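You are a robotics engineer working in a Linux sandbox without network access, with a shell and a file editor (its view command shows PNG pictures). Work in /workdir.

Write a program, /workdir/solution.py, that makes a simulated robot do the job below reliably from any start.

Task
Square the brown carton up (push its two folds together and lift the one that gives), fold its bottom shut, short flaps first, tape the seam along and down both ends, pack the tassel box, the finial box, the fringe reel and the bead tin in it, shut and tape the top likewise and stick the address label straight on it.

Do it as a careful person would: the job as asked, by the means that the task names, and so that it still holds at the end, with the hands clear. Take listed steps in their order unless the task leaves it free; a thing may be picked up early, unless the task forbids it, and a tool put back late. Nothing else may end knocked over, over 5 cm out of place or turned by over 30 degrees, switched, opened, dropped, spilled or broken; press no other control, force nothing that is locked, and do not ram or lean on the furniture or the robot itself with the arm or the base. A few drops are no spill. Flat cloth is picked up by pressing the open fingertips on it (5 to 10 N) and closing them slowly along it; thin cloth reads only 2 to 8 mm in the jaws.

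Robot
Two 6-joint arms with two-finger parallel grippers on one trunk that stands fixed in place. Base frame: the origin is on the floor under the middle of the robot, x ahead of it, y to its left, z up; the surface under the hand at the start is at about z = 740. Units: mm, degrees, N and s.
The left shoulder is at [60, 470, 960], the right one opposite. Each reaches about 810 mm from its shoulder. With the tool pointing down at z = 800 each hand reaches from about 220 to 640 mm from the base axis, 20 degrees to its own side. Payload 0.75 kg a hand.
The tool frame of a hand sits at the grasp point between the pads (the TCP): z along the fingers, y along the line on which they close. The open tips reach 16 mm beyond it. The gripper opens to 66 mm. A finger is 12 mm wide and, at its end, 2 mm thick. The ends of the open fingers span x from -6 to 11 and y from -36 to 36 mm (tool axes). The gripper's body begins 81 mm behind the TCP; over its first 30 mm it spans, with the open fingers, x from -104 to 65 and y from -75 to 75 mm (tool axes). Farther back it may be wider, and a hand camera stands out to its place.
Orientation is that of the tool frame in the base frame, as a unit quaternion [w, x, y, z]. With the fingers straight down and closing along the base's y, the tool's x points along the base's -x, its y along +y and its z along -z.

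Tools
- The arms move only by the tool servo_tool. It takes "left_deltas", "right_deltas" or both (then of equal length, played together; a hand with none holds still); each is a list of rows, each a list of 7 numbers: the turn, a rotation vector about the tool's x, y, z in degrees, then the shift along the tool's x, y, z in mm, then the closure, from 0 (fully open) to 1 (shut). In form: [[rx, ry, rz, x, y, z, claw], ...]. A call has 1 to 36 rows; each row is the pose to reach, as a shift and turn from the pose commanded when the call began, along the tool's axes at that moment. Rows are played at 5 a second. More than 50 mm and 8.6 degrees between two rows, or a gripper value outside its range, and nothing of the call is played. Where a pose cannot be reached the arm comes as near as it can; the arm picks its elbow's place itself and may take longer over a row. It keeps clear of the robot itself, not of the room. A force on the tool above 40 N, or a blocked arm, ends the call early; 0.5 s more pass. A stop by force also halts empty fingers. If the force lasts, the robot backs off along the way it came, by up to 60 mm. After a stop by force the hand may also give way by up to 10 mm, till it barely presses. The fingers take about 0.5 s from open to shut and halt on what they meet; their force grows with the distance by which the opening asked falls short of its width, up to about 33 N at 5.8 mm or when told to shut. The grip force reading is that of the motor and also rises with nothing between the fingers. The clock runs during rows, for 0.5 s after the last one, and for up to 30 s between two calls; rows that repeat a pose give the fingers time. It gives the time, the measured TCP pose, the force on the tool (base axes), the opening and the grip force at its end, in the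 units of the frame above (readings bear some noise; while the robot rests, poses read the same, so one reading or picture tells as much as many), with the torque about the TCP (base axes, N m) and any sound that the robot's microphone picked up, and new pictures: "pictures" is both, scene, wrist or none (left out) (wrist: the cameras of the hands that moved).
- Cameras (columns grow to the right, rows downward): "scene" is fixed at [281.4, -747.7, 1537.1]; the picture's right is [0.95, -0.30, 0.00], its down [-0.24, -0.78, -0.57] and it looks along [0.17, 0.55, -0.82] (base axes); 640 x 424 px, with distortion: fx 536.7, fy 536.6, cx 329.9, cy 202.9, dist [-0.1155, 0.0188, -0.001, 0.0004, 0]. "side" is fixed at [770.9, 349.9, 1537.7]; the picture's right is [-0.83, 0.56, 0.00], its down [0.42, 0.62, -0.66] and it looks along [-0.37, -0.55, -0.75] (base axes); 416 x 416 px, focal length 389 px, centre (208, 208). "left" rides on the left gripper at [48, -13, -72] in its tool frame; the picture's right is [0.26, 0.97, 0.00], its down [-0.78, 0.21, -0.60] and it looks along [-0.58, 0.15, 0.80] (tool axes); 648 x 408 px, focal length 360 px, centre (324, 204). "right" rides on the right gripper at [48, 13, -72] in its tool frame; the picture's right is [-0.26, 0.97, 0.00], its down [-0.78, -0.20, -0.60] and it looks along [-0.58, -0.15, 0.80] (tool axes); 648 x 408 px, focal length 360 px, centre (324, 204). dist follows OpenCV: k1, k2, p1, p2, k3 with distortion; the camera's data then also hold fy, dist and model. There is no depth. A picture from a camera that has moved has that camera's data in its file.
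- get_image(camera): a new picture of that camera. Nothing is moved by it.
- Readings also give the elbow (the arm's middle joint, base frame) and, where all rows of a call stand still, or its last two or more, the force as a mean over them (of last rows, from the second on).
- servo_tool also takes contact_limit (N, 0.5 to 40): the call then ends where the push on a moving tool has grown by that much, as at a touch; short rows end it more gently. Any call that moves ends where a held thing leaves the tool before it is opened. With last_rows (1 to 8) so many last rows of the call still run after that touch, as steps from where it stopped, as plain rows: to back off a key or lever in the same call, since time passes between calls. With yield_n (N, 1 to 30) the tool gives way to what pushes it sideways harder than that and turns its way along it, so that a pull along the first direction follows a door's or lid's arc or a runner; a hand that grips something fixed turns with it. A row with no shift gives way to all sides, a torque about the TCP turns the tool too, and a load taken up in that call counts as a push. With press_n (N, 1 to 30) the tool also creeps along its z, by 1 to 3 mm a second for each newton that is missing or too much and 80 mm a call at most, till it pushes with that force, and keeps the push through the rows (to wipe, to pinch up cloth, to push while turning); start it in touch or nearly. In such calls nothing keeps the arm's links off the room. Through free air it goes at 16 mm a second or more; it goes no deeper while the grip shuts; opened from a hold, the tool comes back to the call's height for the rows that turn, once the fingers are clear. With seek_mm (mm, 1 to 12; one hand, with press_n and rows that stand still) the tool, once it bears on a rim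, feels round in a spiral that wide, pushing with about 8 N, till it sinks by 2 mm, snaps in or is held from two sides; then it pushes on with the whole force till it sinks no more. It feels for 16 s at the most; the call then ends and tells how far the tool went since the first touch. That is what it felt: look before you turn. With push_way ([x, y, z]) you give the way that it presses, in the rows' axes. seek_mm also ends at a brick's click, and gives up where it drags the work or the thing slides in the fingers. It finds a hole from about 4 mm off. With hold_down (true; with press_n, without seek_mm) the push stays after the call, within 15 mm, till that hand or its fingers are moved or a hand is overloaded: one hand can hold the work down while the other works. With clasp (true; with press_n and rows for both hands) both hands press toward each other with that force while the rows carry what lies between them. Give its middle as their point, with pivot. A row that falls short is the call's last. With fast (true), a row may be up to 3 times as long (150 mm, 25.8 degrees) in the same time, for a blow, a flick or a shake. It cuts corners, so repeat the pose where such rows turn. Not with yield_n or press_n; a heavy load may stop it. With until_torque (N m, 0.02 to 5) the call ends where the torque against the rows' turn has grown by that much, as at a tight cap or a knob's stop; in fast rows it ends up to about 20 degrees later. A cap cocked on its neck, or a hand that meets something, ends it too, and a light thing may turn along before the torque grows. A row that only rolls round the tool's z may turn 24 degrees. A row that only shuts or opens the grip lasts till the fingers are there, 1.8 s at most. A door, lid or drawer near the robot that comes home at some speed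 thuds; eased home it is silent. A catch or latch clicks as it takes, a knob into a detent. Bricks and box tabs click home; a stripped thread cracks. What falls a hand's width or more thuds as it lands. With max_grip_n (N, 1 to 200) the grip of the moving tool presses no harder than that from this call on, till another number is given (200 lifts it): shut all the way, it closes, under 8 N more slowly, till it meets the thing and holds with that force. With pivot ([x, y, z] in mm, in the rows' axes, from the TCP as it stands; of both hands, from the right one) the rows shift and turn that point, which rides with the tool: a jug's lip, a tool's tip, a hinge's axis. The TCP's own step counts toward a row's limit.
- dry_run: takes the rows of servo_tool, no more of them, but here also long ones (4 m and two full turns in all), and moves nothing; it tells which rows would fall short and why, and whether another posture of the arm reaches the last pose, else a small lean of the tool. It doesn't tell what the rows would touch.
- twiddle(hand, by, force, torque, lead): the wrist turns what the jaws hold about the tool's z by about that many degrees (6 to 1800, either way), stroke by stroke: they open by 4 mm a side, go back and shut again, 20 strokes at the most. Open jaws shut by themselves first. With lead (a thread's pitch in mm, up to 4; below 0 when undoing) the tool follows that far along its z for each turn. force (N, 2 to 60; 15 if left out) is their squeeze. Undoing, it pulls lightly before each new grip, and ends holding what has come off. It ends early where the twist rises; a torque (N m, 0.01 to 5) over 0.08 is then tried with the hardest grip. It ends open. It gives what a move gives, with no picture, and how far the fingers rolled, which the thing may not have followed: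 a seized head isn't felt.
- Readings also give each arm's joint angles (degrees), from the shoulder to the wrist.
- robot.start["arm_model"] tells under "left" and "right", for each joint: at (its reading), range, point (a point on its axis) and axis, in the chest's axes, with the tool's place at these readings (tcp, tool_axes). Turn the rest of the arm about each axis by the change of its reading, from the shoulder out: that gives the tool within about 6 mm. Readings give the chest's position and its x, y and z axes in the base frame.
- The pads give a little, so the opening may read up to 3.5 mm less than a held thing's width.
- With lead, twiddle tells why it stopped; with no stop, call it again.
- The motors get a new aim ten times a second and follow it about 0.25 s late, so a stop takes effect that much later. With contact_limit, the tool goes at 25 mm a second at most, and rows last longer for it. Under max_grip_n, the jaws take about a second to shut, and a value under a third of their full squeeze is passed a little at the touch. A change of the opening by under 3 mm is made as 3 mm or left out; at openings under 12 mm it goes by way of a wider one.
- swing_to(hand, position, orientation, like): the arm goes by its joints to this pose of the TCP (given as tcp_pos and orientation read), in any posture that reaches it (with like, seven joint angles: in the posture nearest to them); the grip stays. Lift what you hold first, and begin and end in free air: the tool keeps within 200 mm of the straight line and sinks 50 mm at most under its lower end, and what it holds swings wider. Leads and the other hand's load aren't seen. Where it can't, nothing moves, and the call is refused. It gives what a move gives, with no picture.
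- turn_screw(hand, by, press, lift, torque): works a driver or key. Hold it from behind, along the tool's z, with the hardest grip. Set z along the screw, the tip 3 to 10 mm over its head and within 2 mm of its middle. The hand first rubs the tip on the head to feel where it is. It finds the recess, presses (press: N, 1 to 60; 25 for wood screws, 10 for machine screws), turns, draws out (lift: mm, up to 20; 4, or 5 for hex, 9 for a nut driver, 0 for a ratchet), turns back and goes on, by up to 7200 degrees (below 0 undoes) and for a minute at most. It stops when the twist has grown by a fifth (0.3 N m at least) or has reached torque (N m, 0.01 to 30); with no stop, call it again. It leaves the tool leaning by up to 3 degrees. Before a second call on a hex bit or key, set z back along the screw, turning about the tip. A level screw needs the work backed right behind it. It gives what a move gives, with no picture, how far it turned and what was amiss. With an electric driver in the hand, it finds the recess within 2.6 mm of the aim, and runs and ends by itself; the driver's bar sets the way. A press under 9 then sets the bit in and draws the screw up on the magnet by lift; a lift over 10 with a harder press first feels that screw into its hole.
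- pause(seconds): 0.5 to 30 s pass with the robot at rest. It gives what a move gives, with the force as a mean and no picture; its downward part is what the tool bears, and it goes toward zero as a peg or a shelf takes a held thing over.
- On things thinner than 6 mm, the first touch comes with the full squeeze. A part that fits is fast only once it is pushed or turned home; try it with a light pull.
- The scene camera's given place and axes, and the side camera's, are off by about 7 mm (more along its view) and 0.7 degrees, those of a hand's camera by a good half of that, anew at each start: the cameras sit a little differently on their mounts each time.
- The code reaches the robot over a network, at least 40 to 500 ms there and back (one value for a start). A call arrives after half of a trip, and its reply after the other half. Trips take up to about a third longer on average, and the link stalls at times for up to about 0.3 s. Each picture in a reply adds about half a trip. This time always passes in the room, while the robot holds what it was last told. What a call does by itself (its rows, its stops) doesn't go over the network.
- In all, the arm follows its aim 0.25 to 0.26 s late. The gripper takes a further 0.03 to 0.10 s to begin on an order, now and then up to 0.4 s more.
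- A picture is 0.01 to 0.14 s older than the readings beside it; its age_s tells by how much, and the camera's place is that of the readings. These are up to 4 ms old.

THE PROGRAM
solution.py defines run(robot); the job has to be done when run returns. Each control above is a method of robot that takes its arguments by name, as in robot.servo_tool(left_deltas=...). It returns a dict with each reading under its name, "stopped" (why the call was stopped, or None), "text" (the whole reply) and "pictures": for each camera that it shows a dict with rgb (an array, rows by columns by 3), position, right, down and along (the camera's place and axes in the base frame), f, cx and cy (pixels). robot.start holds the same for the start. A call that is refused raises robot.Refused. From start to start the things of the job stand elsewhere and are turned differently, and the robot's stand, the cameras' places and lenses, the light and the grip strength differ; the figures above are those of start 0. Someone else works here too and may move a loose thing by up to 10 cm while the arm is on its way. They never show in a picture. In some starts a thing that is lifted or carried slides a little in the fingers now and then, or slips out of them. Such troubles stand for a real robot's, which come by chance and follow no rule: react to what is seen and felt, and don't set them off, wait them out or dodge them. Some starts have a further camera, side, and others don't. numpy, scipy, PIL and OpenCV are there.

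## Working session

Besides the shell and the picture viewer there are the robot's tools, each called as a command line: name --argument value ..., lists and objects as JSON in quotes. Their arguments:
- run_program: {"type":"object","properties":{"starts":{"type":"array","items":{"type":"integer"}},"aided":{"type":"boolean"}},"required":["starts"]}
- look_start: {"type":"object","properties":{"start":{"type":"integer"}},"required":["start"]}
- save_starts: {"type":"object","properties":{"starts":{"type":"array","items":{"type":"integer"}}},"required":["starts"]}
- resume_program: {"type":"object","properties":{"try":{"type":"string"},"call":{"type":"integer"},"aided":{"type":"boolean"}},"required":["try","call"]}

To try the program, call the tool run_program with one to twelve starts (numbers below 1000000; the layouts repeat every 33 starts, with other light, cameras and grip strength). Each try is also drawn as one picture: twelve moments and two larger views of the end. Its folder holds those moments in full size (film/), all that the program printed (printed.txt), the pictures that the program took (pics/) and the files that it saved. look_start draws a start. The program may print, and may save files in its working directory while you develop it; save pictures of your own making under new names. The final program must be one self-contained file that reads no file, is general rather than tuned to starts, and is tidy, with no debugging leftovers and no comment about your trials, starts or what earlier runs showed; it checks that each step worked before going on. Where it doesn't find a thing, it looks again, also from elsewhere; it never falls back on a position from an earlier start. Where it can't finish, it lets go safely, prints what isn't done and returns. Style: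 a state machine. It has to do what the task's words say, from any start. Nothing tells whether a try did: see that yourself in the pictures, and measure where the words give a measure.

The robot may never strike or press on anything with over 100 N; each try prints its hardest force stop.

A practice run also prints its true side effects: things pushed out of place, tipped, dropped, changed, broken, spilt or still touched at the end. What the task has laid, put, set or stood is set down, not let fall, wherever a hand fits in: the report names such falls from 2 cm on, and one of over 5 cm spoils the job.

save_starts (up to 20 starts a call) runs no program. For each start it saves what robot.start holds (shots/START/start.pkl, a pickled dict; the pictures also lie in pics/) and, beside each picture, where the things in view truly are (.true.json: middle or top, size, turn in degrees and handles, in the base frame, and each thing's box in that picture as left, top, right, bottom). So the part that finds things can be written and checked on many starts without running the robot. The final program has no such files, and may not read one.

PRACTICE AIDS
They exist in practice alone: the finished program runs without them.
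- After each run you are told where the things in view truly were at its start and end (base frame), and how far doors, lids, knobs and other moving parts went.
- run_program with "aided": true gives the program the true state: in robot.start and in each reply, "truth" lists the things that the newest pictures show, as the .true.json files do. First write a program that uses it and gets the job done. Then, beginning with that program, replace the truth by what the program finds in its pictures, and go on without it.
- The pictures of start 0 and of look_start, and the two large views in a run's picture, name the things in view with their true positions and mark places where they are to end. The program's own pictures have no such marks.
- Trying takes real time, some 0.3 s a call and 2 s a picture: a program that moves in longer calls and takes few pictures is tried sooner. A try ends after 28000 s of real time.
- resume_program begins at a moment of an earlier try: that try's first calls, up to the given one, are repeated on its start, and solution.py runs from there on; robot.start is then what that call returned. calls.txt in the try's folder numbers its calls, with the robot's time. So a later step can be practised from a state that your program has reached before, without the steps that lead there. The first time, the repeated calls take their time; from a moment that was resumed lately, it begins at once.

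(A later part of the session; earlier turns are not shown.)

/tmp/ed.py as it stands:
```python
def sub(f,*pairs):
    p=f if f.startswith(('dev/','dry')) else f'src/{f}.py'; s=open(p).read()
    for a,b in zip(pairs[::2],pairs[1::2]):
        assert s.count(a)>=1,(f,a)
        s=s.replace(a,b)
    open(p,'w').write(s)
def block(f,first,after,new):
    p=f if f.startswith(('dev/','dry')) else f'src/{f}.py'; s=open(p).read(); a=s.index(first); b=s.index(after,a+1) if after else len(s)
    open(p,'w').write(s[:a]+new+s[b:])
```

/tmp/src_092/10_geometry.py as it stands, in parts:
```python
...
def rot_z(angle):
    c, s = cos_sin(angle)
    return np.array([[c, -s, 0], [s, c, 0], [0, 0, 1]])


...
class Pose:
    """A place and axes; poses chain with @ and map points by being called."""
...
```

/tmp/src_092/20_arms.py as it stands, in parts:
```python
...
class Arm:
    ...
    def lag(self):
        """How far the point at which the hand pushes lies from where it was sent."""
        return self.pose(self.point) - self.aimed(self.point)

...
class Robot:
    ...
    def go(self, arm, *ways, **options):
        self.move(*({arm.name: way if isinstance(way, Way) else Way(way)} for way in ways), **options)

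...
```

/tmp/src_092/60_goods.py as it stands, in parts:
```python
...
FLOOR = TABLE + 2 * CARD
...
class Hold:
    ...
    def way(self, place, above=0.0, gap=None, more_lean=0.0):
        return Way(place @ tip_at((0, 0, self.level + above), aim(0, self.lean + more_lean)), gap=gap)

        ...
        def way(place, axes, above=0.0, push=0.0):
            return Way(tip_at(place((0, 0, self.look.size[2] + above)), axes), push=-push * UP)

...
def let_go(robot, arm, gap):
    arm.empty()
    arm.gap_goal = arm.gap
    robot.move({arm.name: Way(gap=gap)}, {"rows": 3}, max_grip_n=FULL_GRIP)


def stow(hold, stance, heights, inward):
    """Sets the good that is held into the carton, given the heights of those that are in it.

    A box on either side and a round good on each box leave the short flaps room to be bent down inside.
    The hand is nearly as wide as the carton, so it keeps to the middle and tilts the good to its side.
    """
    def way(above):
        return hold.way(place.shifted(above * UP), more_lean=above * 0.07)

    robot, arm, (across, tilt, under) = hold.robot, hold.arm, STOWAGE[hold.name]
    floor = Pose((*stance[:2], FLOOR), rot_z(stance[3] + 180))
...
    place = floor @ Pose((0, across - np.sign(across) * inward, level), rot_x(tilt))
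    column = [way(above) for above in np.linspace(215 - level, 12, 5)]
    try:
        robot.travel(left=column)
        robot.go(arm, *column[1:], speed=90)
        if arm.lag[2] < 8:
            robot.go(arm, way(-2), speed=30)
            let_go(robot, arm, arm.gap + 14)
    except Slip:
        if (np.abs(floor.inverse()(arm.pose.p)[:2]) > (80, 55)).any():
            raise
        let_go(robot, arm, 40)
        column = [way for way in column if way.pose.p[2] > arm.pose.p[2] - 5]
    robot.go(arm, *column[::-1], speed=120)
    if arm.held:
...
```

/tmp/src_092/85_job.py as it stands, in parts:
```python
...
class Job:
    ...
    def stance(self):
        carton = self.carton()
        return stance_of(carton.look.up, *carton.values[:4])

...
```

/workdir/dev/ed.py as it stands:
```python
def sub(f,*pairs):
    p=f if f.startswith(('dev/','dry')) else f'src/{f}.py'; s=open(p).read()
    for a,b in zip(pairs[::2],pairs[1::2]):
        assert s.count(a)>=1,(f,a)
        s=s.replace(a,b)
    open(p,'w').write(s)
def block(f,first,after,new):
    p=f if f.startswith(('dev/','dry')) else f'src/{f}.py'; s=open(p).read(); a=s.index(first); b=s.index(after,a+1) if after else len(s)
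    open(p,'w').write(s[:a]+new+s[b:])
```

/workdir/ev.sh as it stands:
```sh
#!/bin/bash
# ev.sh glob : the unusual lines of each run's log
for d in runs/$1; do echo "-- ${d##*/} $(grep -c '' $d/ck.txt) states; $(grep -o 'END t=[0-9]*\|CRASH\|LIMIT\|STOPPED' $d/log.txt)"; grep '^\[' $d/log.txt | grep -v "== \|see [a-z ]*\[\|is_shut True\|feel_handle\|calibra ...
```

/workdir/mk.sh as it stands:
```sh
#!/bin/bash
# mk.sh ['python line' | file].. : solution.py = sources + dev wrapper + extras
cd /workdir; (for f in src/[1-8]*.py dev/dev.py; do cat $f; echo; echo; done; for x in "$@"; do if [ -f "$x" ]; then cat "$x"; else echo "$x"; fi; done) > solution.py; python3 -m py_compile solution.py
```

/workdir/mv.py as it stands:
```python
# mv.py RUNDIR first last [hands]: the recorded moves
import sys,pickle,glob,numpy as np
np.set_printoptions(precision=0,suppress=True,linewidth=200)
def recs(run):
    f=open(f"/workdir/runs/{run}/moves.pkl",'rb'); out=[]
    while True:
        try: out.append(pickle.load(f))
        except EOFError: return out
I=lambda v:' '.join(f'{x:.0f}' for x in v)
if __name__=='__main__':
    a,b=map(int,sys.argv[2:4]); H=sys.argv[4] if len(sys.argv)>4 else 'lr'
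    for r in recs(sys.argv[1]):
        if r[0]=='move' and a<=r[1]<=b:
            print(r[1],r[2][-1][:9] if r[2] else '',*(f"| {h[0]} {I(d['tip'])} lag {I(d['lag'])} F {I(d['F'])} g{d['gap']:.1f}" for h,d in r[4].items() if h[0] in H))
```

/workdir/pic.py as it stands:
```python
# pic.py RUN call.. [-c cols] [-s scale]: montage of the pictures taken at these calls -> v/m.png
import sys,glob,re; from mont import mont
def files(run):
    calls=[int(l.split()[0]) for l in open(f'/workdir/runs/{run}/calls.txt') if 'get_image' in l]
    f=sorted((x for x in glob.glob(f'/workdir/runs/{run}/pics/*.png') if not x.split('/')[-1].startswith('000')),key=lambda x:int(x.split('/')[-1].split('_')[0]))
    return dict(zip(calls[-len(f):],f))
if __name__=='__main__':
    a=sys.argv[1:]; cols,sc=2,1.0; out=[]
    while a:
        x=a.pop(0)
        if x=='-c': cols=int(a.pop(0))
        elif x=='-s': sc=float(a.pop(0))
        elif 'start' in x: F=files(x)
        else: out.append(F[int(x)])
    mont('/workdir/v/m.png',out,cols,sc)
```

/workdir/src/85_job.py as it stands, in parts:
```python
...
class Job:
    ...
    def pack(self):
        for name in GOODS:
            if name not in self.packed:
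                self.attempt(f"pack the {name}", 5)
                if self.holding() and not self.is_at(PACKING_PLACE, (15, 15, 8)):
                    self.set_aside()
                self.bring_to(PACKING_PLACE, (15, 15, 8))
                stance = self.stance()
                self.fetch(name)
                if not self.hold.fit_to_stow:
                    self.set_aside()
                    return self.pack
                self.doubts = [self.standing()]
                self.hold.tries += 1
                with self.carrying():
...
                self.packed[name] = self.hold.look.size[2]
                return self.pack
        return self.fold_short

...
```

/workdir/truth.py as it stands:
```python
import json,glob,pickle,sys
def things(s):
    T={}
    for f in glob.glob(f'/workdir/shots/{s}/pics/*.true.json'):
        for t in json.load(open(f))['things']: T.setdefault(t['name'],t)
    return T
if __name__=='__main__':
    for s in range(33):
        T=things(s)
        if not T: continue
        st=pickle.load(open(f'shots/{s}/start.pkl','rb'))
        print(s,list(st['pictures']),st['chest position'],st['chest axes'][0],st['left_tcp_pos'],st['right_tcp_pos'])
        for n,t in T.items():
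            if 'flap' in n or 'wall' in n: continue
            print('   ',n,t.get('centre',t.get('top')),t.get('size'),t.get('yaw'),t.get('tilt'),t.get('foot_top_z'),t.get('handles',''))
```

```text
truly, at the start (base frame, mm): brown carton middle [485.0, -165.0, 742.0], turned -90.0 degrees; tassel box middle [337.0, 8.0, 755.0], turned 41.0 degrees; brown carton inside top [440.0, -165.0, 828.0], turned -90.0 degrees; finial box middle [376.0, 153.0, 757.0], turned -154.0 degrees; fringe reel middle [458.0, 59.0, 759.0], turned 89.0 degrees; bead tin middle [528.0, 212.0, 757.0], turned 35.0 degrees; address label middle [590.0, 80.0, 815.0], turned -90.0 degrees; brown carton left bottom flap middle [395.0, -130.0, 749.0], turned to 0.0 degrees (shut 90.0, open 0.0); brown carton front bottom flap middle [391.0, -165.0, 742.0], turned to 0.0 degrees (shut 90.0, open 0.0); brown carton left wall middle [485.0, -130.0, 749.0], turned to 2.0 degrees (shut 90.0, open 0.0); brown carton back bottom flap middle [391.0, -335.0, 752.0], turned to 0.0 degrees (shut 90.0, open 0.0); brown carton back wall middle [485.0, -335.0, 752.0], turned to 178.0 degrees (shut 90.0, open 0.0); brown carton right bottom flap middle [395.0, -370.0, 745.0], turned to -0.0 degrees (shut 90.0, open 0.0); brown carton left top flap middle [575.0, -130.0, 749.0], turned to 0.0 degrees (shut 90.0, open 0.0); brown carton front top flap middle [579.0, -165.0, 742.0], turned to 0.0 degrees (shut 90.0, open 0.0); brown carton right wall middle [485.0, -370.0, 745.0], turned to 2.0 degrees (shut 90.0, open 0.0)
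truly, at the end (base frame, mm): brown carton middle [449.0, -93.0, 792.0], turned -44.0 degrees; tassel box middle [418.0, -126.0, 762.0], turned 132.0 degrees; brown carton inside top [389.0, -156.0, 748.0], turned -44.0 degrees; finial box middle [364.0, -181.0, 763.0], turned 136.0 degrees; bead tin middle [362.0, -183.0, 797.0], turned 20.0 degrees; address label middle [408.0, -119.0, 845.0], turned -134.0 degrees; brown carton right top flap middle [445.0, -208.0, 839.0], turned to 90.0 degrees (shut 90.0, open 0.0); brown carton back top flap middle [356.0, -184.0, 843.0], turned to 90.2 degrees (shut 90.0, open 0.0); brown carton back wall middle [326.0, -216.0, 792.0], turned to 88.6 degrees (shut 90.0, open 0.0); brown carton right wall middle [476.0, -238.0, 792.0], turned to 91.4 degrees (shut 90.0, open 0.0); red tape gun middle [511.0, -587.0, 769.0], turned 5.0 degrees; brown carton front top flap middle [419.0, -124.0, 843.0], turned to 90.3 degrees (shut 90.0, open 0.0); brown carton left top flap middle [330.0, -101.0, 838.0], turned to 91.3 degrees (shut 90.0, open 0.0); brown carton back bottom flap middle [356.0, -184.0, 742.0], turned to 90.0 degrees (shut 90.0, open 0.0)
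truly, parts that move: brown carton left bottom flap turns from 90 (shut) to 0 (open) degrees: 0 at the start, 0 to 167.6 on the way, 89.7 at the end; brown carton front bottom flap turns from 90 (shut) to 0 (open) degrees: 0 at the start, 0 to 90.3 on the way, 90 at the end; brown carton left wall turns from 90 (shut) to 0 (open) degrees: 2 at the start, 2 to 135 on the way, 91.4 at the end; brown carton back bottom flap turns from 90 (shut) to 0 (open) degrees: 0 at the start, 0 to 90.3 on the way, 90 at the end; brown carton back wall turns from 90 (shut) to 0 (open) degrees: 178 at the start, 45 to 178 on the way, 88.6 at the end; brown carton right bottom flap turns from 90 (shut) to 0 (open) degrees: -0 at the start, -0 to 159.2 on the way, 89.7 at the end; brown carton left top flap turns from 90 (shut) to 0 (open) degrees: 0 at the start, 0 to 167.3 on the way, 91.3 at the end; brown carton front top flap turns from 90 (shut) to 0 (open) degrees: 0 at the start, 0 to 90.3 on the way, 90.3 at the end

start 171: the program ran to its end; ended at 873 s after 370 calls; force stops 0; side effects: none; picture: runs/093_start171/film.png
truly, at the start (base frame, mm): brown carton middle [408.0, -126.0, 742.0], turned -73.0 degrees; tassel box middle [350.0, 69.0, 755.0], turned -109.0 degrees; brown carton inside top [366.0, -140.0, 828.0], turned -73.0 degrees; finial box middle [370.0, 190.0, 757.0], turned -118.0 degrees; fringe reel middle [504.0, 56.0, 759.0], turned 79.0 degrees; bead tin middle [479.0, 147.0, 757.0], turned 157.0 degrees; address label middle [617.0, 152.0, 815.0], turned -56.0 degrees; brown carton left bottom flap middle [312.0, -120.0, 749.0], turned to 0.0 degrees (shut 90.0, open 0.0); brown carton front bottom flap middle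 [319.0, -154.0, 742.0], turned to 0.0 degrees (shut 90.0, open 0.0); brown carton left top flap middle [484.0, -66.0, 749.0], turned to 0.0 degrees (shut 90.0, open 0.0); label feeder middle [638.0, 167.0, 777.0], turned -56.0 degrees; brown carton left wall middle [398.0, -93.0, 749.0], turned to 2.0 degrees (shut 90.0, open 0.0); brown carton front top flap middle [498.0, -99.0, 742.0], turned to 0.0 degrees (shut 90.0, open 0.0); brown carton back bottom flap middle [369.0, -316.0, 752.0], turned to 0.0 degrees (shut 90.0, open 0.0); brown carton back wall middle [459.0, -289.0, 752.0], turned to 178.0 degrees (shut 90.0, open 0.0); brown carton right bottom flap middle [383.0, -349.0, 745.0], turned to -0.0 degrees (shut 90.0, open 0.0)
truly, at the end (base frame, mm): brown carton middle [447.0, -94.0, 792.0], turned -48.0 degrees; tassel box middle [409.0, -128.0, 762.0], turned -49.0 degrees; brown carton inside top [383.0, -153.0, 748.0], turned -48.0 degrees; finial box middle [353.0, -179.0, 763.0], turned -49.0 degrees; fringe reel middle [422.0, -120.0, 796.0], turned 85.0 degrees; bead tin middle [354.0, -173.0, 797.0], turned 152.0 degrees; address label middle [406.0, -116.0, 845.0], turned -138.0 degrees; brown carton right top flap middle [435.0, -208.0, 839.0], turned to 90.0 degrees (shut 90.0, open 0.0); brown carton back top flap middle [348.0, -179.0, 843.0], turned to 90.3 degrees (shut 90.0, open 0.0); brown carton right wall middle [463.0, -241.0, 792.0], turned to 91.4 degrees (shut 90.0, open 0.0); brown carton back wall middle [316.0, -208.0, 792.0], turned to 88.6 degrees (shut 90.0, open 0.0); brown carton front top flap middle [415.0, -123.0, 843.0], turned to 90.3 degrees (shut 90.0, open 0.0); brown carton right bottom flap middle [435.0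, -208.0, 745.0], turned to 89.7 degrees (shut 90.0, open 0.0); brown carton left top flap middle [328.0, -93.0, 838.0], turned to 91.7 degrees (shut 90.0, open 0.0); red tape gun middle [597.0, -559.0, 769.0], turned -20.0 degrees; brown carton back bottom flap middle [348.0, -179.0, 742.0], turned to 90.0 degrees (shut 90.0, open 0.0)
truly, parts that move: brown carton left bottom flap turns from 90 (shut) to 0 (open) degrees: 0 at the start, 0 to 167.5 on the way, 89.7 at the end; brown carton front bottom flap turns from 90 (shut) to 0 (open) degrees: 0 at the start, 0 to 90.3 on the way, 90 at the end; brown carton left top flap turns from 90 (shut) to 0 (open) degrees: 0 at the start, 0 to 168 on the way, 91.7 at the end; brown carton left wall turns from 90 (shut) to 0 (open) degrees: 2 at the start, 2 to 135 on the way, 91.4 at the end; brown carton front top flap turns from 90 (shut) to 0 (open) degrees: 0 at the start, 0 to 90.3 on the way, 90.3 at the end; brown carton back bottom flap turns from 90 (shut) to 0 (open) degrees: 0 at the start, 0 to 90.3 on the way, 90 at the end; brown carton back wall turns from 90 (shut) to 0 (open) degrees: 178 at the start, 45 to 178 on the way, 88.6 at the end; brown carton right bottom flap turns from 90 (shut) to 0 (open) degrees: -0 at the start, -0 to 158.7 on the way, 89.7 at the end

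start 172: the program ran to its end; ended at 874 s after 353 calls; force stops 0; side effects: none; picture: runs/093_start172/film.png
truly, at the start (base frame, mm): brown carton middle [461.0, -154.0, 742.0], turned -98.0 degrees; tassel box middle [345.0, 42.0, 755.0], turned 170.0 degrees; brown carton inside top [416.0, -148.0, 828.0], turned -98.0 degrees; finial box middle [318.0, 248.0, 757.0], turned 74.0 degrees; fringe reel middle [439.0, 51.0, 759.0], turned 179.0 degrees; bead tin middle [434.0, 249.0, 757.0], turned -46.0 degrees; address label middle [546.0, 135.0, 815.0], turned -65.0 degrees; brown carton left bottom flap middle [376.0, -107.0, 749.0], turned to 0.0 degrees (shut 90.0, open 0.0); brown carton front bottom flap middle [368.0, -142.0, 742.0], turned to 0.0 degrees (shut 90.0, open 0.0); label feeder middle [570.0, 146.0, 777.0], turned -65.0 degrees; brown carton left wall middle [465.0, -119.0, 749.0], turned to 2.0 degrees (shut 90.0, open 0.0); brown carton back bottom flap middle [345.0, -310.0, 752.0], turned to 0.0 degrees (shut 90.0, open 0.0); brown carton back wall middle [438.0, -323.0, 752.0], turned to 178.0 degrees (shut 90.0, open 0.0); brown carton left top flap middle [555.0, -132.0, 749.0], turned to 0.0 degrees (shut 90.0, open 0.0); brown carton right bottom flap middle [344.0, -345.0, 745.0], turned to -0.0 degrees (shut 90.0, open 0.0); brown carton front top flap middle [554.0, -167.0, 742.0], turned to 0.0 degrees (shut 90.0, open 0.0)
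truly, at the end (base frame, mm): brown carton middle [453.0, -96.0, 792.0], turned -43.0 degrees; tassel box middle [424.0, -126.0, 762.0], turned 141.0 degrees; brown carton inside top [393.0, -159.0, 748.0], turned -43.0 degrees; finial box middle [365.0, -187.0, 763.0], turned 138.0 degrees; bead tin middle [366.0, -186.0, 797.0], turned -58.0 degrees; address label middle [411.0, -121.0, 845.0], turned -134.0 degrees; brown carton right top flap middle [450.0, -211.0, 839.0], turned to 90.0 degrees (shut 90.0, open 0.0); brown carton back top flap middle [360.0, -187.0, 843.0], turned to 90.3 degrees (shut 90.0, open 0.0); red tape gun middle [488.0, -529.0, 769.0], turned -5.0 degrees; brown carton back wall middle [330.0, -219.0, 792.0], turned to 88.4 degrees (shut 90.0, open 0.0); brown carton right wall middle [480.0, -241.0, 792.0], turned to 91.6 degrees (shut 90.0, open 0.0); brown carton front top flap middle [423.0, -127.0, 843.0], turned to 90.3 degrees (shut 90.0, open 0.0); label feeder middle [570.0, 146.0, 777.0], turned -65.0 degrees; brown carton left top flap middle [334.0, -104.0, 838.0], turned to 92.0 degrees (shut 90.0, open 0.0); brown carton back bottom flap middle [360.0, -187.0, 742.0], turned to 90.0 degrees (shut 90.0, open 0.0)
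truly, parts that move: brown carton left bottom flap turns from 90 (shut) to 0 (open) degrees: 0 at the start, 0 to 167.5 on the way, 89.7 at the end; brown carton front bottom flap turns from 90 (shut) to 0 (open) degrees: 0 at the start, 0 to 90.3 on the way, 90 at the end; brown carton left wall turns from 90 (shut) to 0 (open) degrees: 2 at the start, 2 to 135 on the way, 91.6 at the end; brown carton back bottom flap turns from 90 (shut) to 0 (open) degrees: 0 at the start, 0 to 90.3 on the way, 90 at the end; brown carton back wall turns from 90 (shut) to 0 (open) degrees: 178 at the start, 45 to 178 on the way, 88.4 at the end; brown carton left top flap turns from 90 (shut) to 0 (open) degrees: 0 at the start, 0 to 167.9 on the way, 92 at the end; brown carton right bottom flap turns from 90 (shut) to 0 (open) degrees: -0 at the start, -0 to 158.9 on the way, 89.7 at the end; brown carton front top flap turns from 90 (shut) to 0 (open) degrees: 0 at the start, 0 to 90.3 on the way, 90.3 at the end
```

```bash
cd /workdir; ./ev.sh '093_*' | grep -v "see carton NOT FOUND"; grep -h "job is done\|Not done" runs/093_*/log.txt | cut -d' ' -f2- | sort | uniq -c
```

```text
-- 093_start161 37 states; END t=971
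-- 093_start162 33 states; END t=843
[26]    see fringe reel NOT FOUND off None  cpu0.5 
-- 093_start163 30 states; END t=840
-- 093_start164 39 states; END t=875
[206] pack: something keeps the tassel box from going down into the carton
[218] pack: something keeps the tassel box from going down into the carton
[230] pack: something keeps the tassel box from going down into the carton
-- 093_start165 38 states; END t=886
[212] pack: the left hand has lost what it held
-- 093_start166 35 states; END t=972
[203]    see tassel box NOT FOUND off None  cpu1.0 
-- 093_start167 37 states; END t=990
-- 093_start168 32 states; END t=900
-- 093_start169 35 states; END t=911
-- 093_start170 41 states; END t=968
[331]     tape_seam False
[343]     tape_share 0.41379310344827586
-- 093_start171 33 states; END t=873
[26]    see finial box NOT FOUND off None  cpu1.1 
[45]    ! ['pick'] ['stopped in row 3 (left hand): the held thing left the tool; the commanded pose is now the measured one']
[45] make_room: the left hand has lost what it held
[217]    ! ['pick'] ['stopped in row 3 (left hand): the held thing left the tool; the commanded pose is now the measured one']
[217] pack: the left hand has lost what it held
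-- 093_start172 33 states; END t=874
     12 The job is done.
```

```bash
cd /workdir && awk -F'[][]' '$2>=186 && $2<=250' runs/093_start164/log.txt | cut -c1-150; python3 mv.py 093_start164 192 245 l | cut -c1-110 | grep -v "^[0-9]*  |"; grep get_image runs/093_start164/calls.txt | awk '$1>185 && $1<250 {printf $1" "}'
```

```text
[188]    see carton [ 386.  -142.4  101.2   92.     1.1    2.3    0.     0.2] off None  cpu0.2 ? None
[188]    see carton [ 386.  -142.4  101.2   92.     1.1    2.3    0.     0.2] off None  cpu0.1 ? None
[188]     tape_share 1.0
[188]    see carton NOT FOUND off None  cpu0.8 ? None
[188]    see carton [ 387.  -144.4  101.6   91.9   92.5   90.    92.5   90.2] off None  cpu0.1 ? None
[188]     tape_share 0.13793103448275862
[188]    see carton [ 386.  -142.4  101.2   92.     1.1    2.3    0.     0.2] off None  cpu0.1 ? None
[188] == pack top t=443
[197]    see carton [357.7 -72.8 123.2  91.8   0.3   0.    2.7   2.3] off None  cpu0.1 ? None
[199]    see tassel box [526.  281.1 -13.8] off None  cpu0.0 
[206] pack: something keeps the tassel box from going down into the carton
[211] == pack top t=494
[215]    see carton [355.9 -74.4 123.4  91.9   0.9   0.    0.    0.9] off None  cpu0.1 ? None
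[218] pack: something keeps the tassel box from going down into the carton
[223] == pack top t=513
[227]    see carton [355.8 -74.3 123.3  91.9   1.9   0.    0.    0.4] off None  cpu0.1 ? None
[230] pack: something keeps the tassel box from going down into the carton
[235] == pack top t=532
[239]    see carton [356.1 -74.3 123.6  92.    1.5   0.    0.    0.7] off None  cpu0.1 ? None
[244] == pack top t=549
[247]    see carton [360.7 -78.2 123.   91.6  -0.8   1.9   3.6   1.8] off None  cpu0.1 ? None
[249]    see finial box [410.3 267.5  37.5] off None  cpu0.0 
192 slide_car | l 343 80 818 lag -2 -1 -3 F 6 -6 -6 g65.8
193 look_from | l 330 210 1082 lag -0 -2 2 F 0 -1 -5 g65.8
195 look_from | l 331 211 1084 lag 1 -1 3 F 2 -1 -3 g65.8
198 hover | l 529 282 810 lag 1 1 -0 F 0 -0 4 g65.8
200 pick | l 527 283 758 lag 1 2 1 F 2 0 3 g65.8
201 pick | l 527 283 746 lag 1 2 1 F 0 0 3 g65.8
202 pick | l 527 283 744 lag 1 2 -1 F -0 1 4 g46.8
203 pick | l 527 282 804 lag 1 1 -1 F -0 1 -7 g46.8
204 stow | l 385 -52 967 lag -3 1 0 F -1 2 2 g46.8
205 stow | l 387 -57 781 lag -2 -4 9 F -7 14 6 g46.8
206 stow | l 387 -56 962 lag -1 -3 -5 F 1 -2 -6 g46.8
212 look_from | l 378 -52 984 lag 0 -1 0 F 1 -4 1 g46.8
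214 look_from | l 378 -52 983 lag 0 -0 -0 F 2 -3 1 g46.8
216 stow | l 380 -58 969 lag 0 1 3 F 1 -0 4 g46.8
217 stow | l 382 -61 780 lag 2 -2 8 F -7 15 7 g46.8
218 stow | l 380 -60 961 lag 1 -1 -6 F 1 -1 -5 g46.8
224 look_from | l 370 -55 985 lag -0 0 -0 F -0 2 -0 g46.8
226 look_from | l 370 -55 985 lag -0 0 -0 F -1 2 -1 g46.8
228 stow | l 391 -50 969 lag -0 1 2 F -0 -1 4 g46.8
229 stow | l 393 -53 780 lag 1 -2 8 F -7 13 7 g46.8
230 stow | l 391 -51 961 lag 0 -0 -6 F 0 -2 -5 g46.8
236 look_from | l 381 -46 984 lag 1 -0 1 F 1 -2 1 g46.8
238 look_from | l 381 -46 984 lag 1 -0 1 F 1 -2 1 g46.8
240 stow | l 385 -53 966 lag -1 1 -1 F -6 13 -2 g46.8
241 stow | l 387 -57 779 lag 1 -3 8 F -7 14 7 g46.8
242 stow | l 392 -58 775 lag 6 -4 17 F -7 14 13 g47.3
243 stow | l 390 -54 759 lag 3 -0 2 F -3 5 3 g61.3
244 stow | l 384 -54 963 lag -2 -0 -4 F 0 -1 -6 g61.3
245 look_from | l 329 210 1080 lag 1 -1 -0 F 8 -5 3 g64.4
187 188 196 197 199 213 215 225 227 237 239 246 247 249 
```

```bash
cd /workdir && python3 pic.py 093_start164 199 213 215 246 -s 0.8
```

```text
(no output)
```

View /workdir/v/m.png

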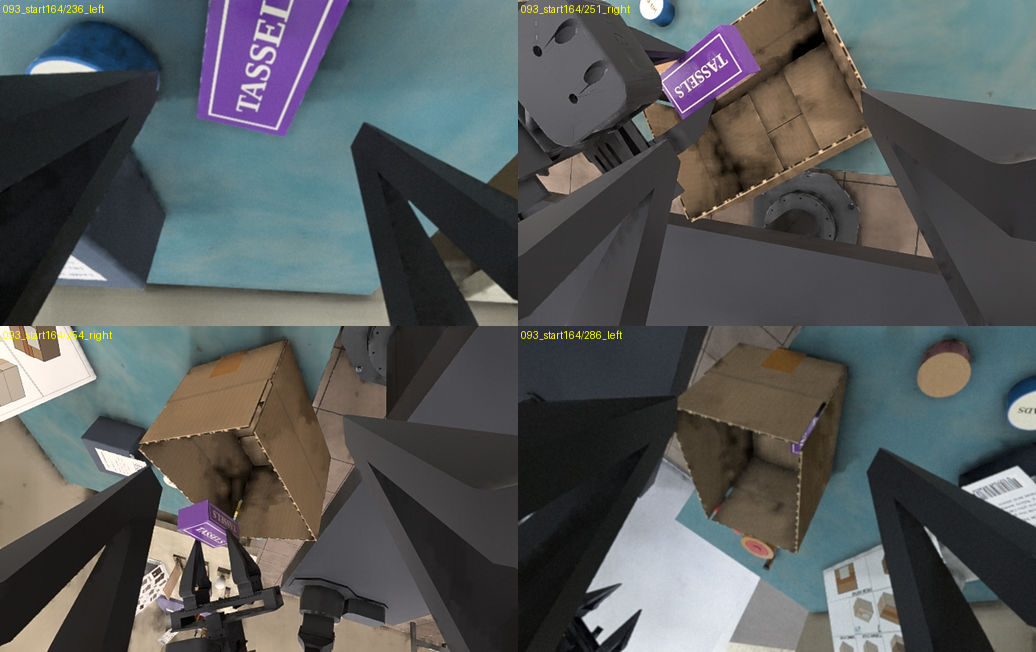

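```bash
cd /workdir && python3 - <<'P'
exec(open('dev/ed.py').read())
sub('60_goods','''def stow(hold, stance, heights, inward):''','''def stow(hold, stance, heights):''',
'''    The hand is nearly as wide as the carton, so it keeps to the middle and tilts the good to its side.
''','''    The hand is nearly as wide as the carton, so it keeps to the middle and tilts the good to its side.
    A good that has slid in the fingers touches down early, so each try allows for more of that.
''',
'''    floor = Pose((*stance[:2], FLOOR), rot_z(stance[3] + 180))
''','''    floor, inward = Pose((*stance[:2], FLOOR), rot_z(stance[3] + 180)), (0, 8, -6)[(hold.tries - 1) % 3]
''',
'''        if arm.lag[2] < 8:
            robot.go(arm, way(-2), speed=30)
            let_go(robot, arm, arm.gap + 14)
''','''        short = arm.lag[2]
        if short < 8:
            robot.go(arm, way(-2), speed=30)
        if short < 4 + 4 * hold.tries:
            let_go(robot, arm, arm.gap + 14)
''')
sub('85_job','stow(self.hold, stance, self.packed, (0, 8, -6)[(self.hold.tries - 1) % 3])','stow(self.hold, stance, self.packed)')
P
sed -n 108,150p src/60_goods.py; awk -F'[][]' '$2>=200 && $2<=235' runs/093_start165/log.txt | cut -c1-130;  awk -F'[][]' '$2>=320 && $2<=400' runs/093_start170/log.txt | cut -c1-130 | grep -v "see carton"; cat dev/snd.py | head -20
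```

```text
    return max(holds, key=lambda hold: min(hold.best_ease(place), 0))


def let_go(robot, arm, gap):
    arm.empty()
    arm.gap_goal = arm.gap
    robot.move({arm.name: Way(gap=gap)}, {"rows": 3}, max_grip_n=FULL_GRIP)


def stow(hold, stance, heights):
    """Sets the good that is held into the carton, given the heights of those that are in it.

    A box on either side and a round good on each box leave the short flaps room to be bent down inside.
    The hand is nearly as wide as the carton, so it keeps to the middle and tilts the good to its side.
    A good that has slid in the fingers touches down early, so each try allows for more of that.
    """
    def way(above):
        return hold.way(place.shifted(above * UP), more_lean=above * 0.07)

    robot, arm, (across, tilt, under) = hold.robot, hold.arm, STOWAGE[hold.name]
    floor, inward = Pose((*stance[:2], FLOOR), rot_z(stance[3] + 180)), (0, 8, -6)[(hold.tries - 1) % 3]
    level = heights.get(under, 0) + hold.look.size[1] / 2 * cos_sin(abs(tilt))[1]
    place = floor @ Pose((0, across - np.sign(across) * inward, level), rot_x(tilt))
    column = [way(above) for above in np.linspace(215 - level, 12, 5)]
    try:
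        robot.travel(left=column)
        robot.go(arm, *column[1:], speed=90)
        short = arm.lag[2]
        if short < 8:
            robot.go(arm, way(-2), speed=30)
        if short < 4 + 4 * hold.tries:
            let_go(robot, arm, arm.gap + 14)
    except Slip:
        if (np.abs(floor.inverse()(arm.pose.p)[:2]) > (80, 55)).any():
            raise
        let_go(robot, arm, 40)
        column = [way for way in column if way.pose.p[2] > arm.pose.p[2] - 5]
    robot.go(arm, *column[::-1], speed=120)
    if arm.held:
        raise Trouble(f"something keeps the {hold.name} from going down into the carton")
[200]    see carton [ 377.7 -171.1  101.4   91.9    0.7    0.     1.3    0. ] off None  cpu0.2 ? None
[200]    see carton [ 377.7 -171.2  101.4   91.9    0.7    0.     1.3    0. ] off None  cpu0.1 ? None
[200]     tape_share 1.0
[200]    see carton NOT FOUND off None  cpu0.8 ? None
[200]    see carton [ 378.5 -172.1  101.6   92.3   90.3   90.    90.1   90. ] off None  cpu0.1 ? None
[200]     tape_share 0.13793103448275862
[200]    see carton [ 377.7 -171.1  101.4   91.9    0.7    0.     1.3    0. ] off None  cpu0.1 ? None
[200] == pack top t=478
[205]    see carton [358.9 -70.1 123.9  92.1   0.9   0.    2.4   0.9] off None  cpu0.1 ? None
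[207]    see tassel box [514.  176.8 -29.2] off None  cpu0.0 
[212]    ! ['stow'] ['heard: thud', 'stopped in row 6 (left hand): the held thing left the tool; the commanded pose is now the mea
[212] pack: the left hand has lost what it held
[218] == pack top t=519
[221]    see carton [358.8 -70.3 123.8  92.3   0.8   0.    0.    0.5] off None  cpu0.1 ? None
[223]    see tassel box [506.1 183.1  77.3] off None  cpu0.6 
[225]    see tassel box [491.1 209.5 167.5] off None  cpu0.6 
[227]    see tassel box [489.9 208.7 167.7] off None  cpu0.0 
[321]    ! ['tape_seam'] ['heard: rip']
[323]    ! ['tape_seam'] ['heard: rip, snap, rip']
[325]    ! ['tape_seam'] ['heard: snap, rip']
[331]    ! ['tape_seam'] ['heard: snap']
[331]     tape_seam False
[331] == put_gun_back top t=760
[338] == check_tape top t=780
[341]     is_shut True
[343]     tape_share 0.41379310344827586
[345] == tape top t=796
[349]     is_shut True
[353]    see tape gun [ 512.6 -589.2    4. ] off None  cpu0.0 
[363]     feel_handle -3.1363728557898867
[370]    ! ['tape_seam'] ['heard: rip']
[371]    ! ['tape_seam'] ['heard: snap, rip']
[372]    ! ['tape_seam'] ['heard: rip']
[375]    ! ['tape_seam'] ['heard: rip, rip, rip, rip']
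[377]    ! ['tape_seam'] ['heard: rip, rip, rip']
[379]    ! ['tape_seam'] ['heard: rip']
[380]    ! ['tape_seam'] ['heard: rip']
[381]    ! ['tape_seam'] ['heard: rip']
[382]    ! ['tape_seam'] ['heard: snap, rip']
[383]    ! ['tape_seam'] ['heard: snap']
[383]     tape_seam True
[383] == put_gun_back top t=879
[390] == check_tape top t=899
[393]     is_shut True
[395]     tape_share 1.0
[395] == peel_label top t=910
[397]    see label [591.5  79.5   0. ] off None  cpu0.0 
import glob,sys,re
for d in sorted(glob.glob('/workdir/runs/'+sys.argv[1])):
    L=[(int(l[1:l.index(']')]),l.strip()) for l in open(d+'/log.txt') if l.startswith('[')]; a=0
    for n,l in L:
        if 'feel_handle' in l and '!' not in l: a=n; fh=float(l.split()[-1])
        if re.search(r'tape_seam (True|False)',l) and (len(sys.argv)>2 or 'False' in l):
            snd=' '.join(f'{k-n}'+''.join(w[0] for w in x.split('heard: ')[1].split("'")[0].split(', ')) for k,x in L if a<k<=n and 'heard' in x)
            sh=[x.split()[-1][:4] for k,x in L if k>n and 'tape_share' in x][:1]
            print(d.split('/')[-1],n,l.split()[-1][0],f'fh{fh:.1f}',snd,*sh)
```

```bash
cd /workdir && python3 dry.py 5 && ./mk.sh "CFG['peek']=False"
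```

```text
#5  718s 257c cpu21 open [ 400. -150.   90.] E [ 382. -152.] turn [ 388. -150.] [('fini', 'l', 15, 342, 198), ('frin', 'l', 15, 470, 138), ('tass', 'l', 15, 432, 235), ('drag', 400, -150, 90)]
```

run_program --starts '[173,174,175,176,177,178,179,180,181,182,183,184]'

```text
start 173: the program ran to its end; ended at 909 s after 359 calls; force stops 0; side effects: none; picture: runs/094_start173/film.png
truly, at the start (base frame, mm): tassel box middle [447.0, 123.0, 755.0], turned -85.0 degrees; brown carton inside top [448.0, -154.0, 828.0], turned -101.0 degrees; finial box middle [339.0, 137.0, 757.0], turned 140.0 degrees; fringe reel middle [474.0, 19.0, 759.0], turned -69.0 degrees; bead tin middle [457.0, 229.0, 757.0], turned 92.0 degrees; address label middle [590.0, 80.0, 815.0], turned -90.0 degrees; brown carton left bottom flap middle [411.0, -111.0, 749.0], turned to 0.0 degrees (shut 90.0, open 0.0); brown carton front bottom flap middle [400.0, -144.0, 742.0], turned to 0.0 degrees (shut 90.0, open 0.0); brown carton back bottom flap middle [367.0, -311.0, 752.0], turned to 0.0 degrees (shut 90.0, open 0.0); label feeder middle [616.0, 80.0, 777.0], turned -90.0 degrees; brown carton left wall middle [499.0, -128.0, 749.0], turned to 2.0 degrees (shut 90.0, open 0.0); brown carton right bottom flap middle [364.0, -346.0, 745.0], turned to -0.0 degrees (shut 90.0, open 0.0); brown carton back wall middle [459.0, -329.0, 752.0], turned to 178.0 degrees (shut 90.0, open 0.0); brown carton right wall middle [453.0, -364.0, 745.0], turned to 2.0 degrees (shut 90.0, open 0.0); brown carton left top flap middle [587.0, -145.0, 749.0], turned to 0.0 degrees (shut 90.0, open 0.0); brown carton front top flap middle [584.0, -180.0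, 742.0], turned to 0.0 degrees (shut 90.0, open 0.0)
truly, at the end (base frame, mm): brown carton middle [450.0, -96.0, 792.0], turned -41.0 degrees; tassel box middle [427.0, -128.0, 762.0], turned -45.0 degrees; brown carton inside top [393.0, -161.0, 748.0], turned -41.0 degrees; finial box middle [369.0, -188.0, 763.0], turned 140.0 degrees; fringe reel middle [425.0, -125.0, 796.0], turned 7.0 degrees; bead tin middle [367.0, -189.0, 797.0], turned 79.0 degrees; address label middle [408.0, -122.0, 845.0], turned -131.0 degrees; brown carton back top flap middle [361.0, -191.0, 843.0], turned to 90.3 degrees (shut 90.0, open 0.0); brown carton right top flap middle [452.0, -210.0, 839.0], turned to 90.0 degrees (shut 90.0, open 0.0); brown carton back wall middle [333.0, -224.0, 792.0], turned to 88.3 degrees (shut 90.0, open 0.0); brown carton right wall middle [484.0, -239.0, 792.0], turned to 91.7 degrees (shut 90.0, open 0.0); red tape gun middle [523.0, -586.0, 769.0], turned 5.0 degrees; brown carton front top flap middle [422.0, -128.0, 843.0], turned to 90.3 degrees (shut 90.0, open 0.0); brown carton left top flap middle [331.0, -110.0, 838.0], turned to 92.0 degrees (shut 90.0, open 0.0); brown carton back bottom flap middle [361.0, -191.0, 742.0], turned to 90.0 degrees (shut 90.0, open 0.0)
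truly, parts that move: brown carton left bottom flap turns from 90 (shut) to 0 (open) degrees: 0 at the start, 0 to 167.7 on the way, 89.7 at the end; brown carton front bottom flap turns from 90 (shut) to 0 (open) degrees: 0 at the start, 0 to 90.3 on the way, 90 at the end; brown carton back bottom flap turns from 90 (shut) to 0 (open) degrees: 0 at the start, 0 to 90.3 on the way, 90 at the end; brown carton left wall turns from 90 (shut) to 0 (open) degrees: 2 at the start, 2 to 135 on the way, 91.7 at the end; brown carton right bottom flap turns from 90 (shut) to 0 (open) degrees: -0 at the start, -0 to 158.9 on the way, 89.7 at the end; brown carton back wall turns from 90 (shut) to 0 (open) degrees: 178 at the start, 45 to 178 on the way, 88.3 at the end; brown carton right wall turns from 90 (shut) to 0 (open) degrees: 2 at the start, 2 to 135 on the way, 91.7 at the end; brown carton left top flap turns from 90 (shut) to 0 (open) degrees: 0 at the start, 0 to 167.3 on the way, 92 at the end

start 174: the program ran to its end; ended at 1035 s after 441 calls; force stops 0; side effects: none; picture: runs/094_start174/film.png
truly, at the start (base frame, mm): brown carton middle [555.0, -281.0, 742.0], turned -81.0 degrees; tassel box middle [414.0, -39.0, 755.0], turned 142.0 degrees; brown carton inside top [510.0, -288.0, 828.0], turned -81.0 degrees; finial box middle [413.0, 156.0, 757.0], turned -126.0 degrees; fringe reel middle [323.0, 134.0, 759.0], turned -106.0 degrees; bead tin middle [548.0, 14.0, 757.0], turned 92.0 degrees; address label middle [629.0, -55.0, 815.0], turned -92.0 degrees; brown carton left bottom flap middle [460.0, -260.0, 749.0], turned to 0.0 degrees (shut 90.0, open 0.0); brown carton front bottom flap middle [462.0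, -296.0, 742.0], turned to 0.0 degrees (shut 90.0, open 0.0); brown carton left wall middle [549.0, -247.0, 749.0], turned to 2.0 degrees (shut 90.0, open 0.0); brown carton back bottom flap middle [488.0, -463.0, 752.0], turned to 0.0 degrees (shut 90.0, open 0.0); brown carton left top flap middle [638.0, -233.0, 749.0], turned to 0.0 degrees (shut 90.0, open 0.0); label feeder middle [655.0, -57.0, 777.0], turned -92.0 degrees; brown carton right bottom flap middle [497.0, -498.0, 745.0], turned to -0.0 degrees (shut 90.0, open 0.0); brown carton front top flap middle [647.0, -267.0, 742.0], turned to 0.0 degrees (shut 90.0, open 0.0); brown carton back wall middle [580.0, -449.0, 752.0], turned to 178.0 degrees (shut 90.0, open 0.0)
truly, at the end (base frame, mm): brown carton middle [452.0, -139.0, 792.0], turned -48.0 degrees; tassel box middle [428.0, -166.0, 762.0], turned 126.0 degrees; brown carton inside top [388.0, -197.0, 748.0], turned -48.0 degrees; finial box middle [361.0, -219.0, 763.0], turned -48.0 degrees; fringe reel middle [424.0, -164.0, 796.0], turned -116.0 degrees; bead tin middle [357.0, -220.0, 797.0], turned 120.0 degrees; address label middle [413.0, -158.0, 845.0], turned -138.0 degrees; brown carton right top flap middle [440.0, -253.0, 839.0], turned to 90.0 degrees (shut 90.0, open 0.0); brown carton back top flap middle [353.0, -223.0, 843.0], turned to 90.2 degrees (shut 90.0, open 0.0); brown carton right wall middle [468.0, -286.0, 792.0], turned to 91.4 degrees (shut 90.0, open 0.0); brown carton back wall middle [321.0, -252.0, 792.0], turned to 88.6 degrees (shut 90.0, open 0.0); brown carton front top flap middle [420.0, -168.0, 843.0], turned to 90.3 degrees (shut 90.0, open 0.0); brown carton right bottom flap middle [440.0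, -253.0, 745.0], turned to 89.7 degrees (shut 90.0, open 0.0); brown carton left top flap middle [333.0, -138.0, 838.0], turned to 91.6 degrees (shut 90.0, open 0.0); red tape gun middle [551.0, -686.0, 769.0], turned 21.0 degrees; pale spindle middle [510.0, 704.0, 791.0], turned -90.0 degrees
truly, parts that move: brown carton left bottom flap turns from 90 (shut) to 0 (open) degrees: 0 at the start, 0 to 167.3 on the way, 89.7 at the end; brown carton front bottom flap turns from 90 (shut) to 0 (open) degrees: 0 at the start, 0 to 90.3 on the way, 90 at the end; brown carton left wall turns from 90 (shut) to 0 (open) degrees: 2 at the start, 2 to 135 on the way, 91.4 at the end; brown carton back bottom flap turns from 90 (shut) to 0 (open) degrees: 0 at the start, 0 to 90.3 on the way, 90 at the end; brown carton left top flap turns from 90 (shut) to 0 (open) degrees: 0 at the start, -0.5 to 167.5 on the way, 91.6 at the end; brown carton right bottom flap turns from 90 (shut) to 0 (open) degrees: -0 at the start, -0 to 158.8 on the way, 89.7 at the end; brown carton front top flap turns from 90 (shut) to 0 (open) degrees: 0 at the start, 0 to 90.3 on the way, 90.3 at the end; brown carton back wall turns from 90 (shut) to 0 (open) degrees: 178 at the start, 45 to 178 on the way, 88.6 at the end

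start 175: the program ran to its end; ended at 910 s after 392 calls; force stops 0; side effects: none; picture: runs/094_start175/film.png
truly, at the start (base frame, mm): tassel box middle [346.0, 2.0, 755.0], turned -172.0 degrees; brown carton inside top [440.0, -165.0, 828.0], turned -90.0 degrees; finial box middle [375.0, 125.0, 757.0], turned 3.0 degrees; fringe reel middle [489.0, -3.0, 759.0], turned 93.0 degrees; bead tin middle [409.0, 202.0, 757.0], turned -25.0 degrees; address label middle [590.0, 80.0, 815.0], turned -90.0 degrees; brown carton back bottom flap middle [391.0, -335.0, 752.0], turned to 0.0 degrees (shut 90.0, open 0.0); brown carton front bottom flap middle [391.0, -165.0, 742.0], turned to 0.0 degrees (shut 90.0, open 0.0); brown carton left bottom flap middle [395.0, -130.0, 749.0], turned to 0.0 degrees (shut 90.0, open 0.0); brown carton right bottom flap middle [395.0, -370.0, 745.0], turned to -0.0 degrees (shut 90.0, open 0.0); brown carton back wall middle [485.0, -335.0, 752.0], turned to 178.0 degrees (shut 90.0, open 0.0); brown carton left wall middle [485.0, -130.0, 749.0], turned to 2.0 degrees (shut 90.0, open 0.0); label feeder middle [616.0, 80.0, 777.0], turned -90.0 degrees; brown carton back top flap middle [579.0, -335.0, 752.0], turned to 0.0 degrees (shut 90.0, open 0.0); brown carton front top flap middle [579.0, -165.0, 742.0], turned to 0.0 degrees (shut 90.0, open 0.0); brown carton left top flap middle [575.0, -130.0, 749.0], turned to 0.0 degrees (shut 90.0, open 0.0)
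truly, at the end (base frame, mm): brown carton middle [453.0, -95.0, 792.0], turned -42.0 degrees; tassel box middle [416.0, -131.0, 762.0], turned 137.0 degrees; brown carton inside top [394.0, -159.0, 748.0], turned -42.0 degrees; finial box middle [366.0, -188.0, 763.0], turned -45.0 degrees; fringe reel middle [423.0, -123.0, 796.0], turned 93.0 degrees; bead tin middle [364.0, -184.0, 797.0], turned -37.0 degrees; address label middle [410.0, -121.0, 845.0], turned -132.0 degrees; brown carton right top flap middle [451.0, -210.0, 839.0], turned to 90.0 degrees (shut 90.0, open 0.0); brown carton back top flap middle [362.0, -188.0, 843.0], turned to 90.3 degrees (shut 90.0, open 0.0); brown carton back wall middle [333.0, -220.0, 792.0], turned to 88.8 degrees (shut 90.0, open 0.0); brown carton right wall middle [482.0, -240.0, 792.0], turned to 91.2 degrees (shut 90.0, open 0.0); red tape gun middle [512.0, -586.0, 769.0], turned 3.0 degrees; brown carton front top flap middle [423.0, -126.0, 843.0], turned to 90.3 degrees (shut 90.0, open 0.0); brown carton left top flap middle [334.0, -105.0, 838.0], turned to 91.4 degrees (shut 90.0, open 0.0); brown carton back bottom flap middle [362.0, -188.0, 742.0], turned to 90.0 degrees (shut 90.0, open 0.0)
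truly, parts that move: brown carton back bottom flap turns from 90 (shut) to 0 (open) degrees: 0 at the start, 0 to 90.3 on the way, 90 at the end; brown carton front bottom flap turns from 90 (shut) to 0 (open) degrees: 0 at the start, 0 to 90.3 on the way, 90 at the end; brown carton left bottom flap turns from 90 (shut) to 0 (open) degrees: 0 at the start, 0 to 167.5 on the way, 89.7 at the end; brown carton right bottom flap turns from 90 (shut) to 0 (open) degrees: -0 at the start, -0 to 158.8 on the way, 89.7 at the end; brown carton back wall turns from 90 (shut) to 0 (open) degrees: 178 at the start, 45 to 178 on the way, 88.8 at the end; brown carton left wall turns from 90 (shut) to 0 (open) degrees: 2 at the start, 2 to 135 on the way, 91.2 at the end; brown carton back top flap turns from 90 (shut) to 0 (open) degrees: 0 at the start, -4.7 to 90.3 on the way, 90.3 at the end; brown carton front top flap turns from 90 (shut) to 0 (open) degrees: 0 at the start, 0 to 90.3 on the way, 90.3 at the end

start 176: the program ran to its end; ended at 1006 s after 452 calls; force stops 0; side effects: none; picture: runs/094_start176/film.png
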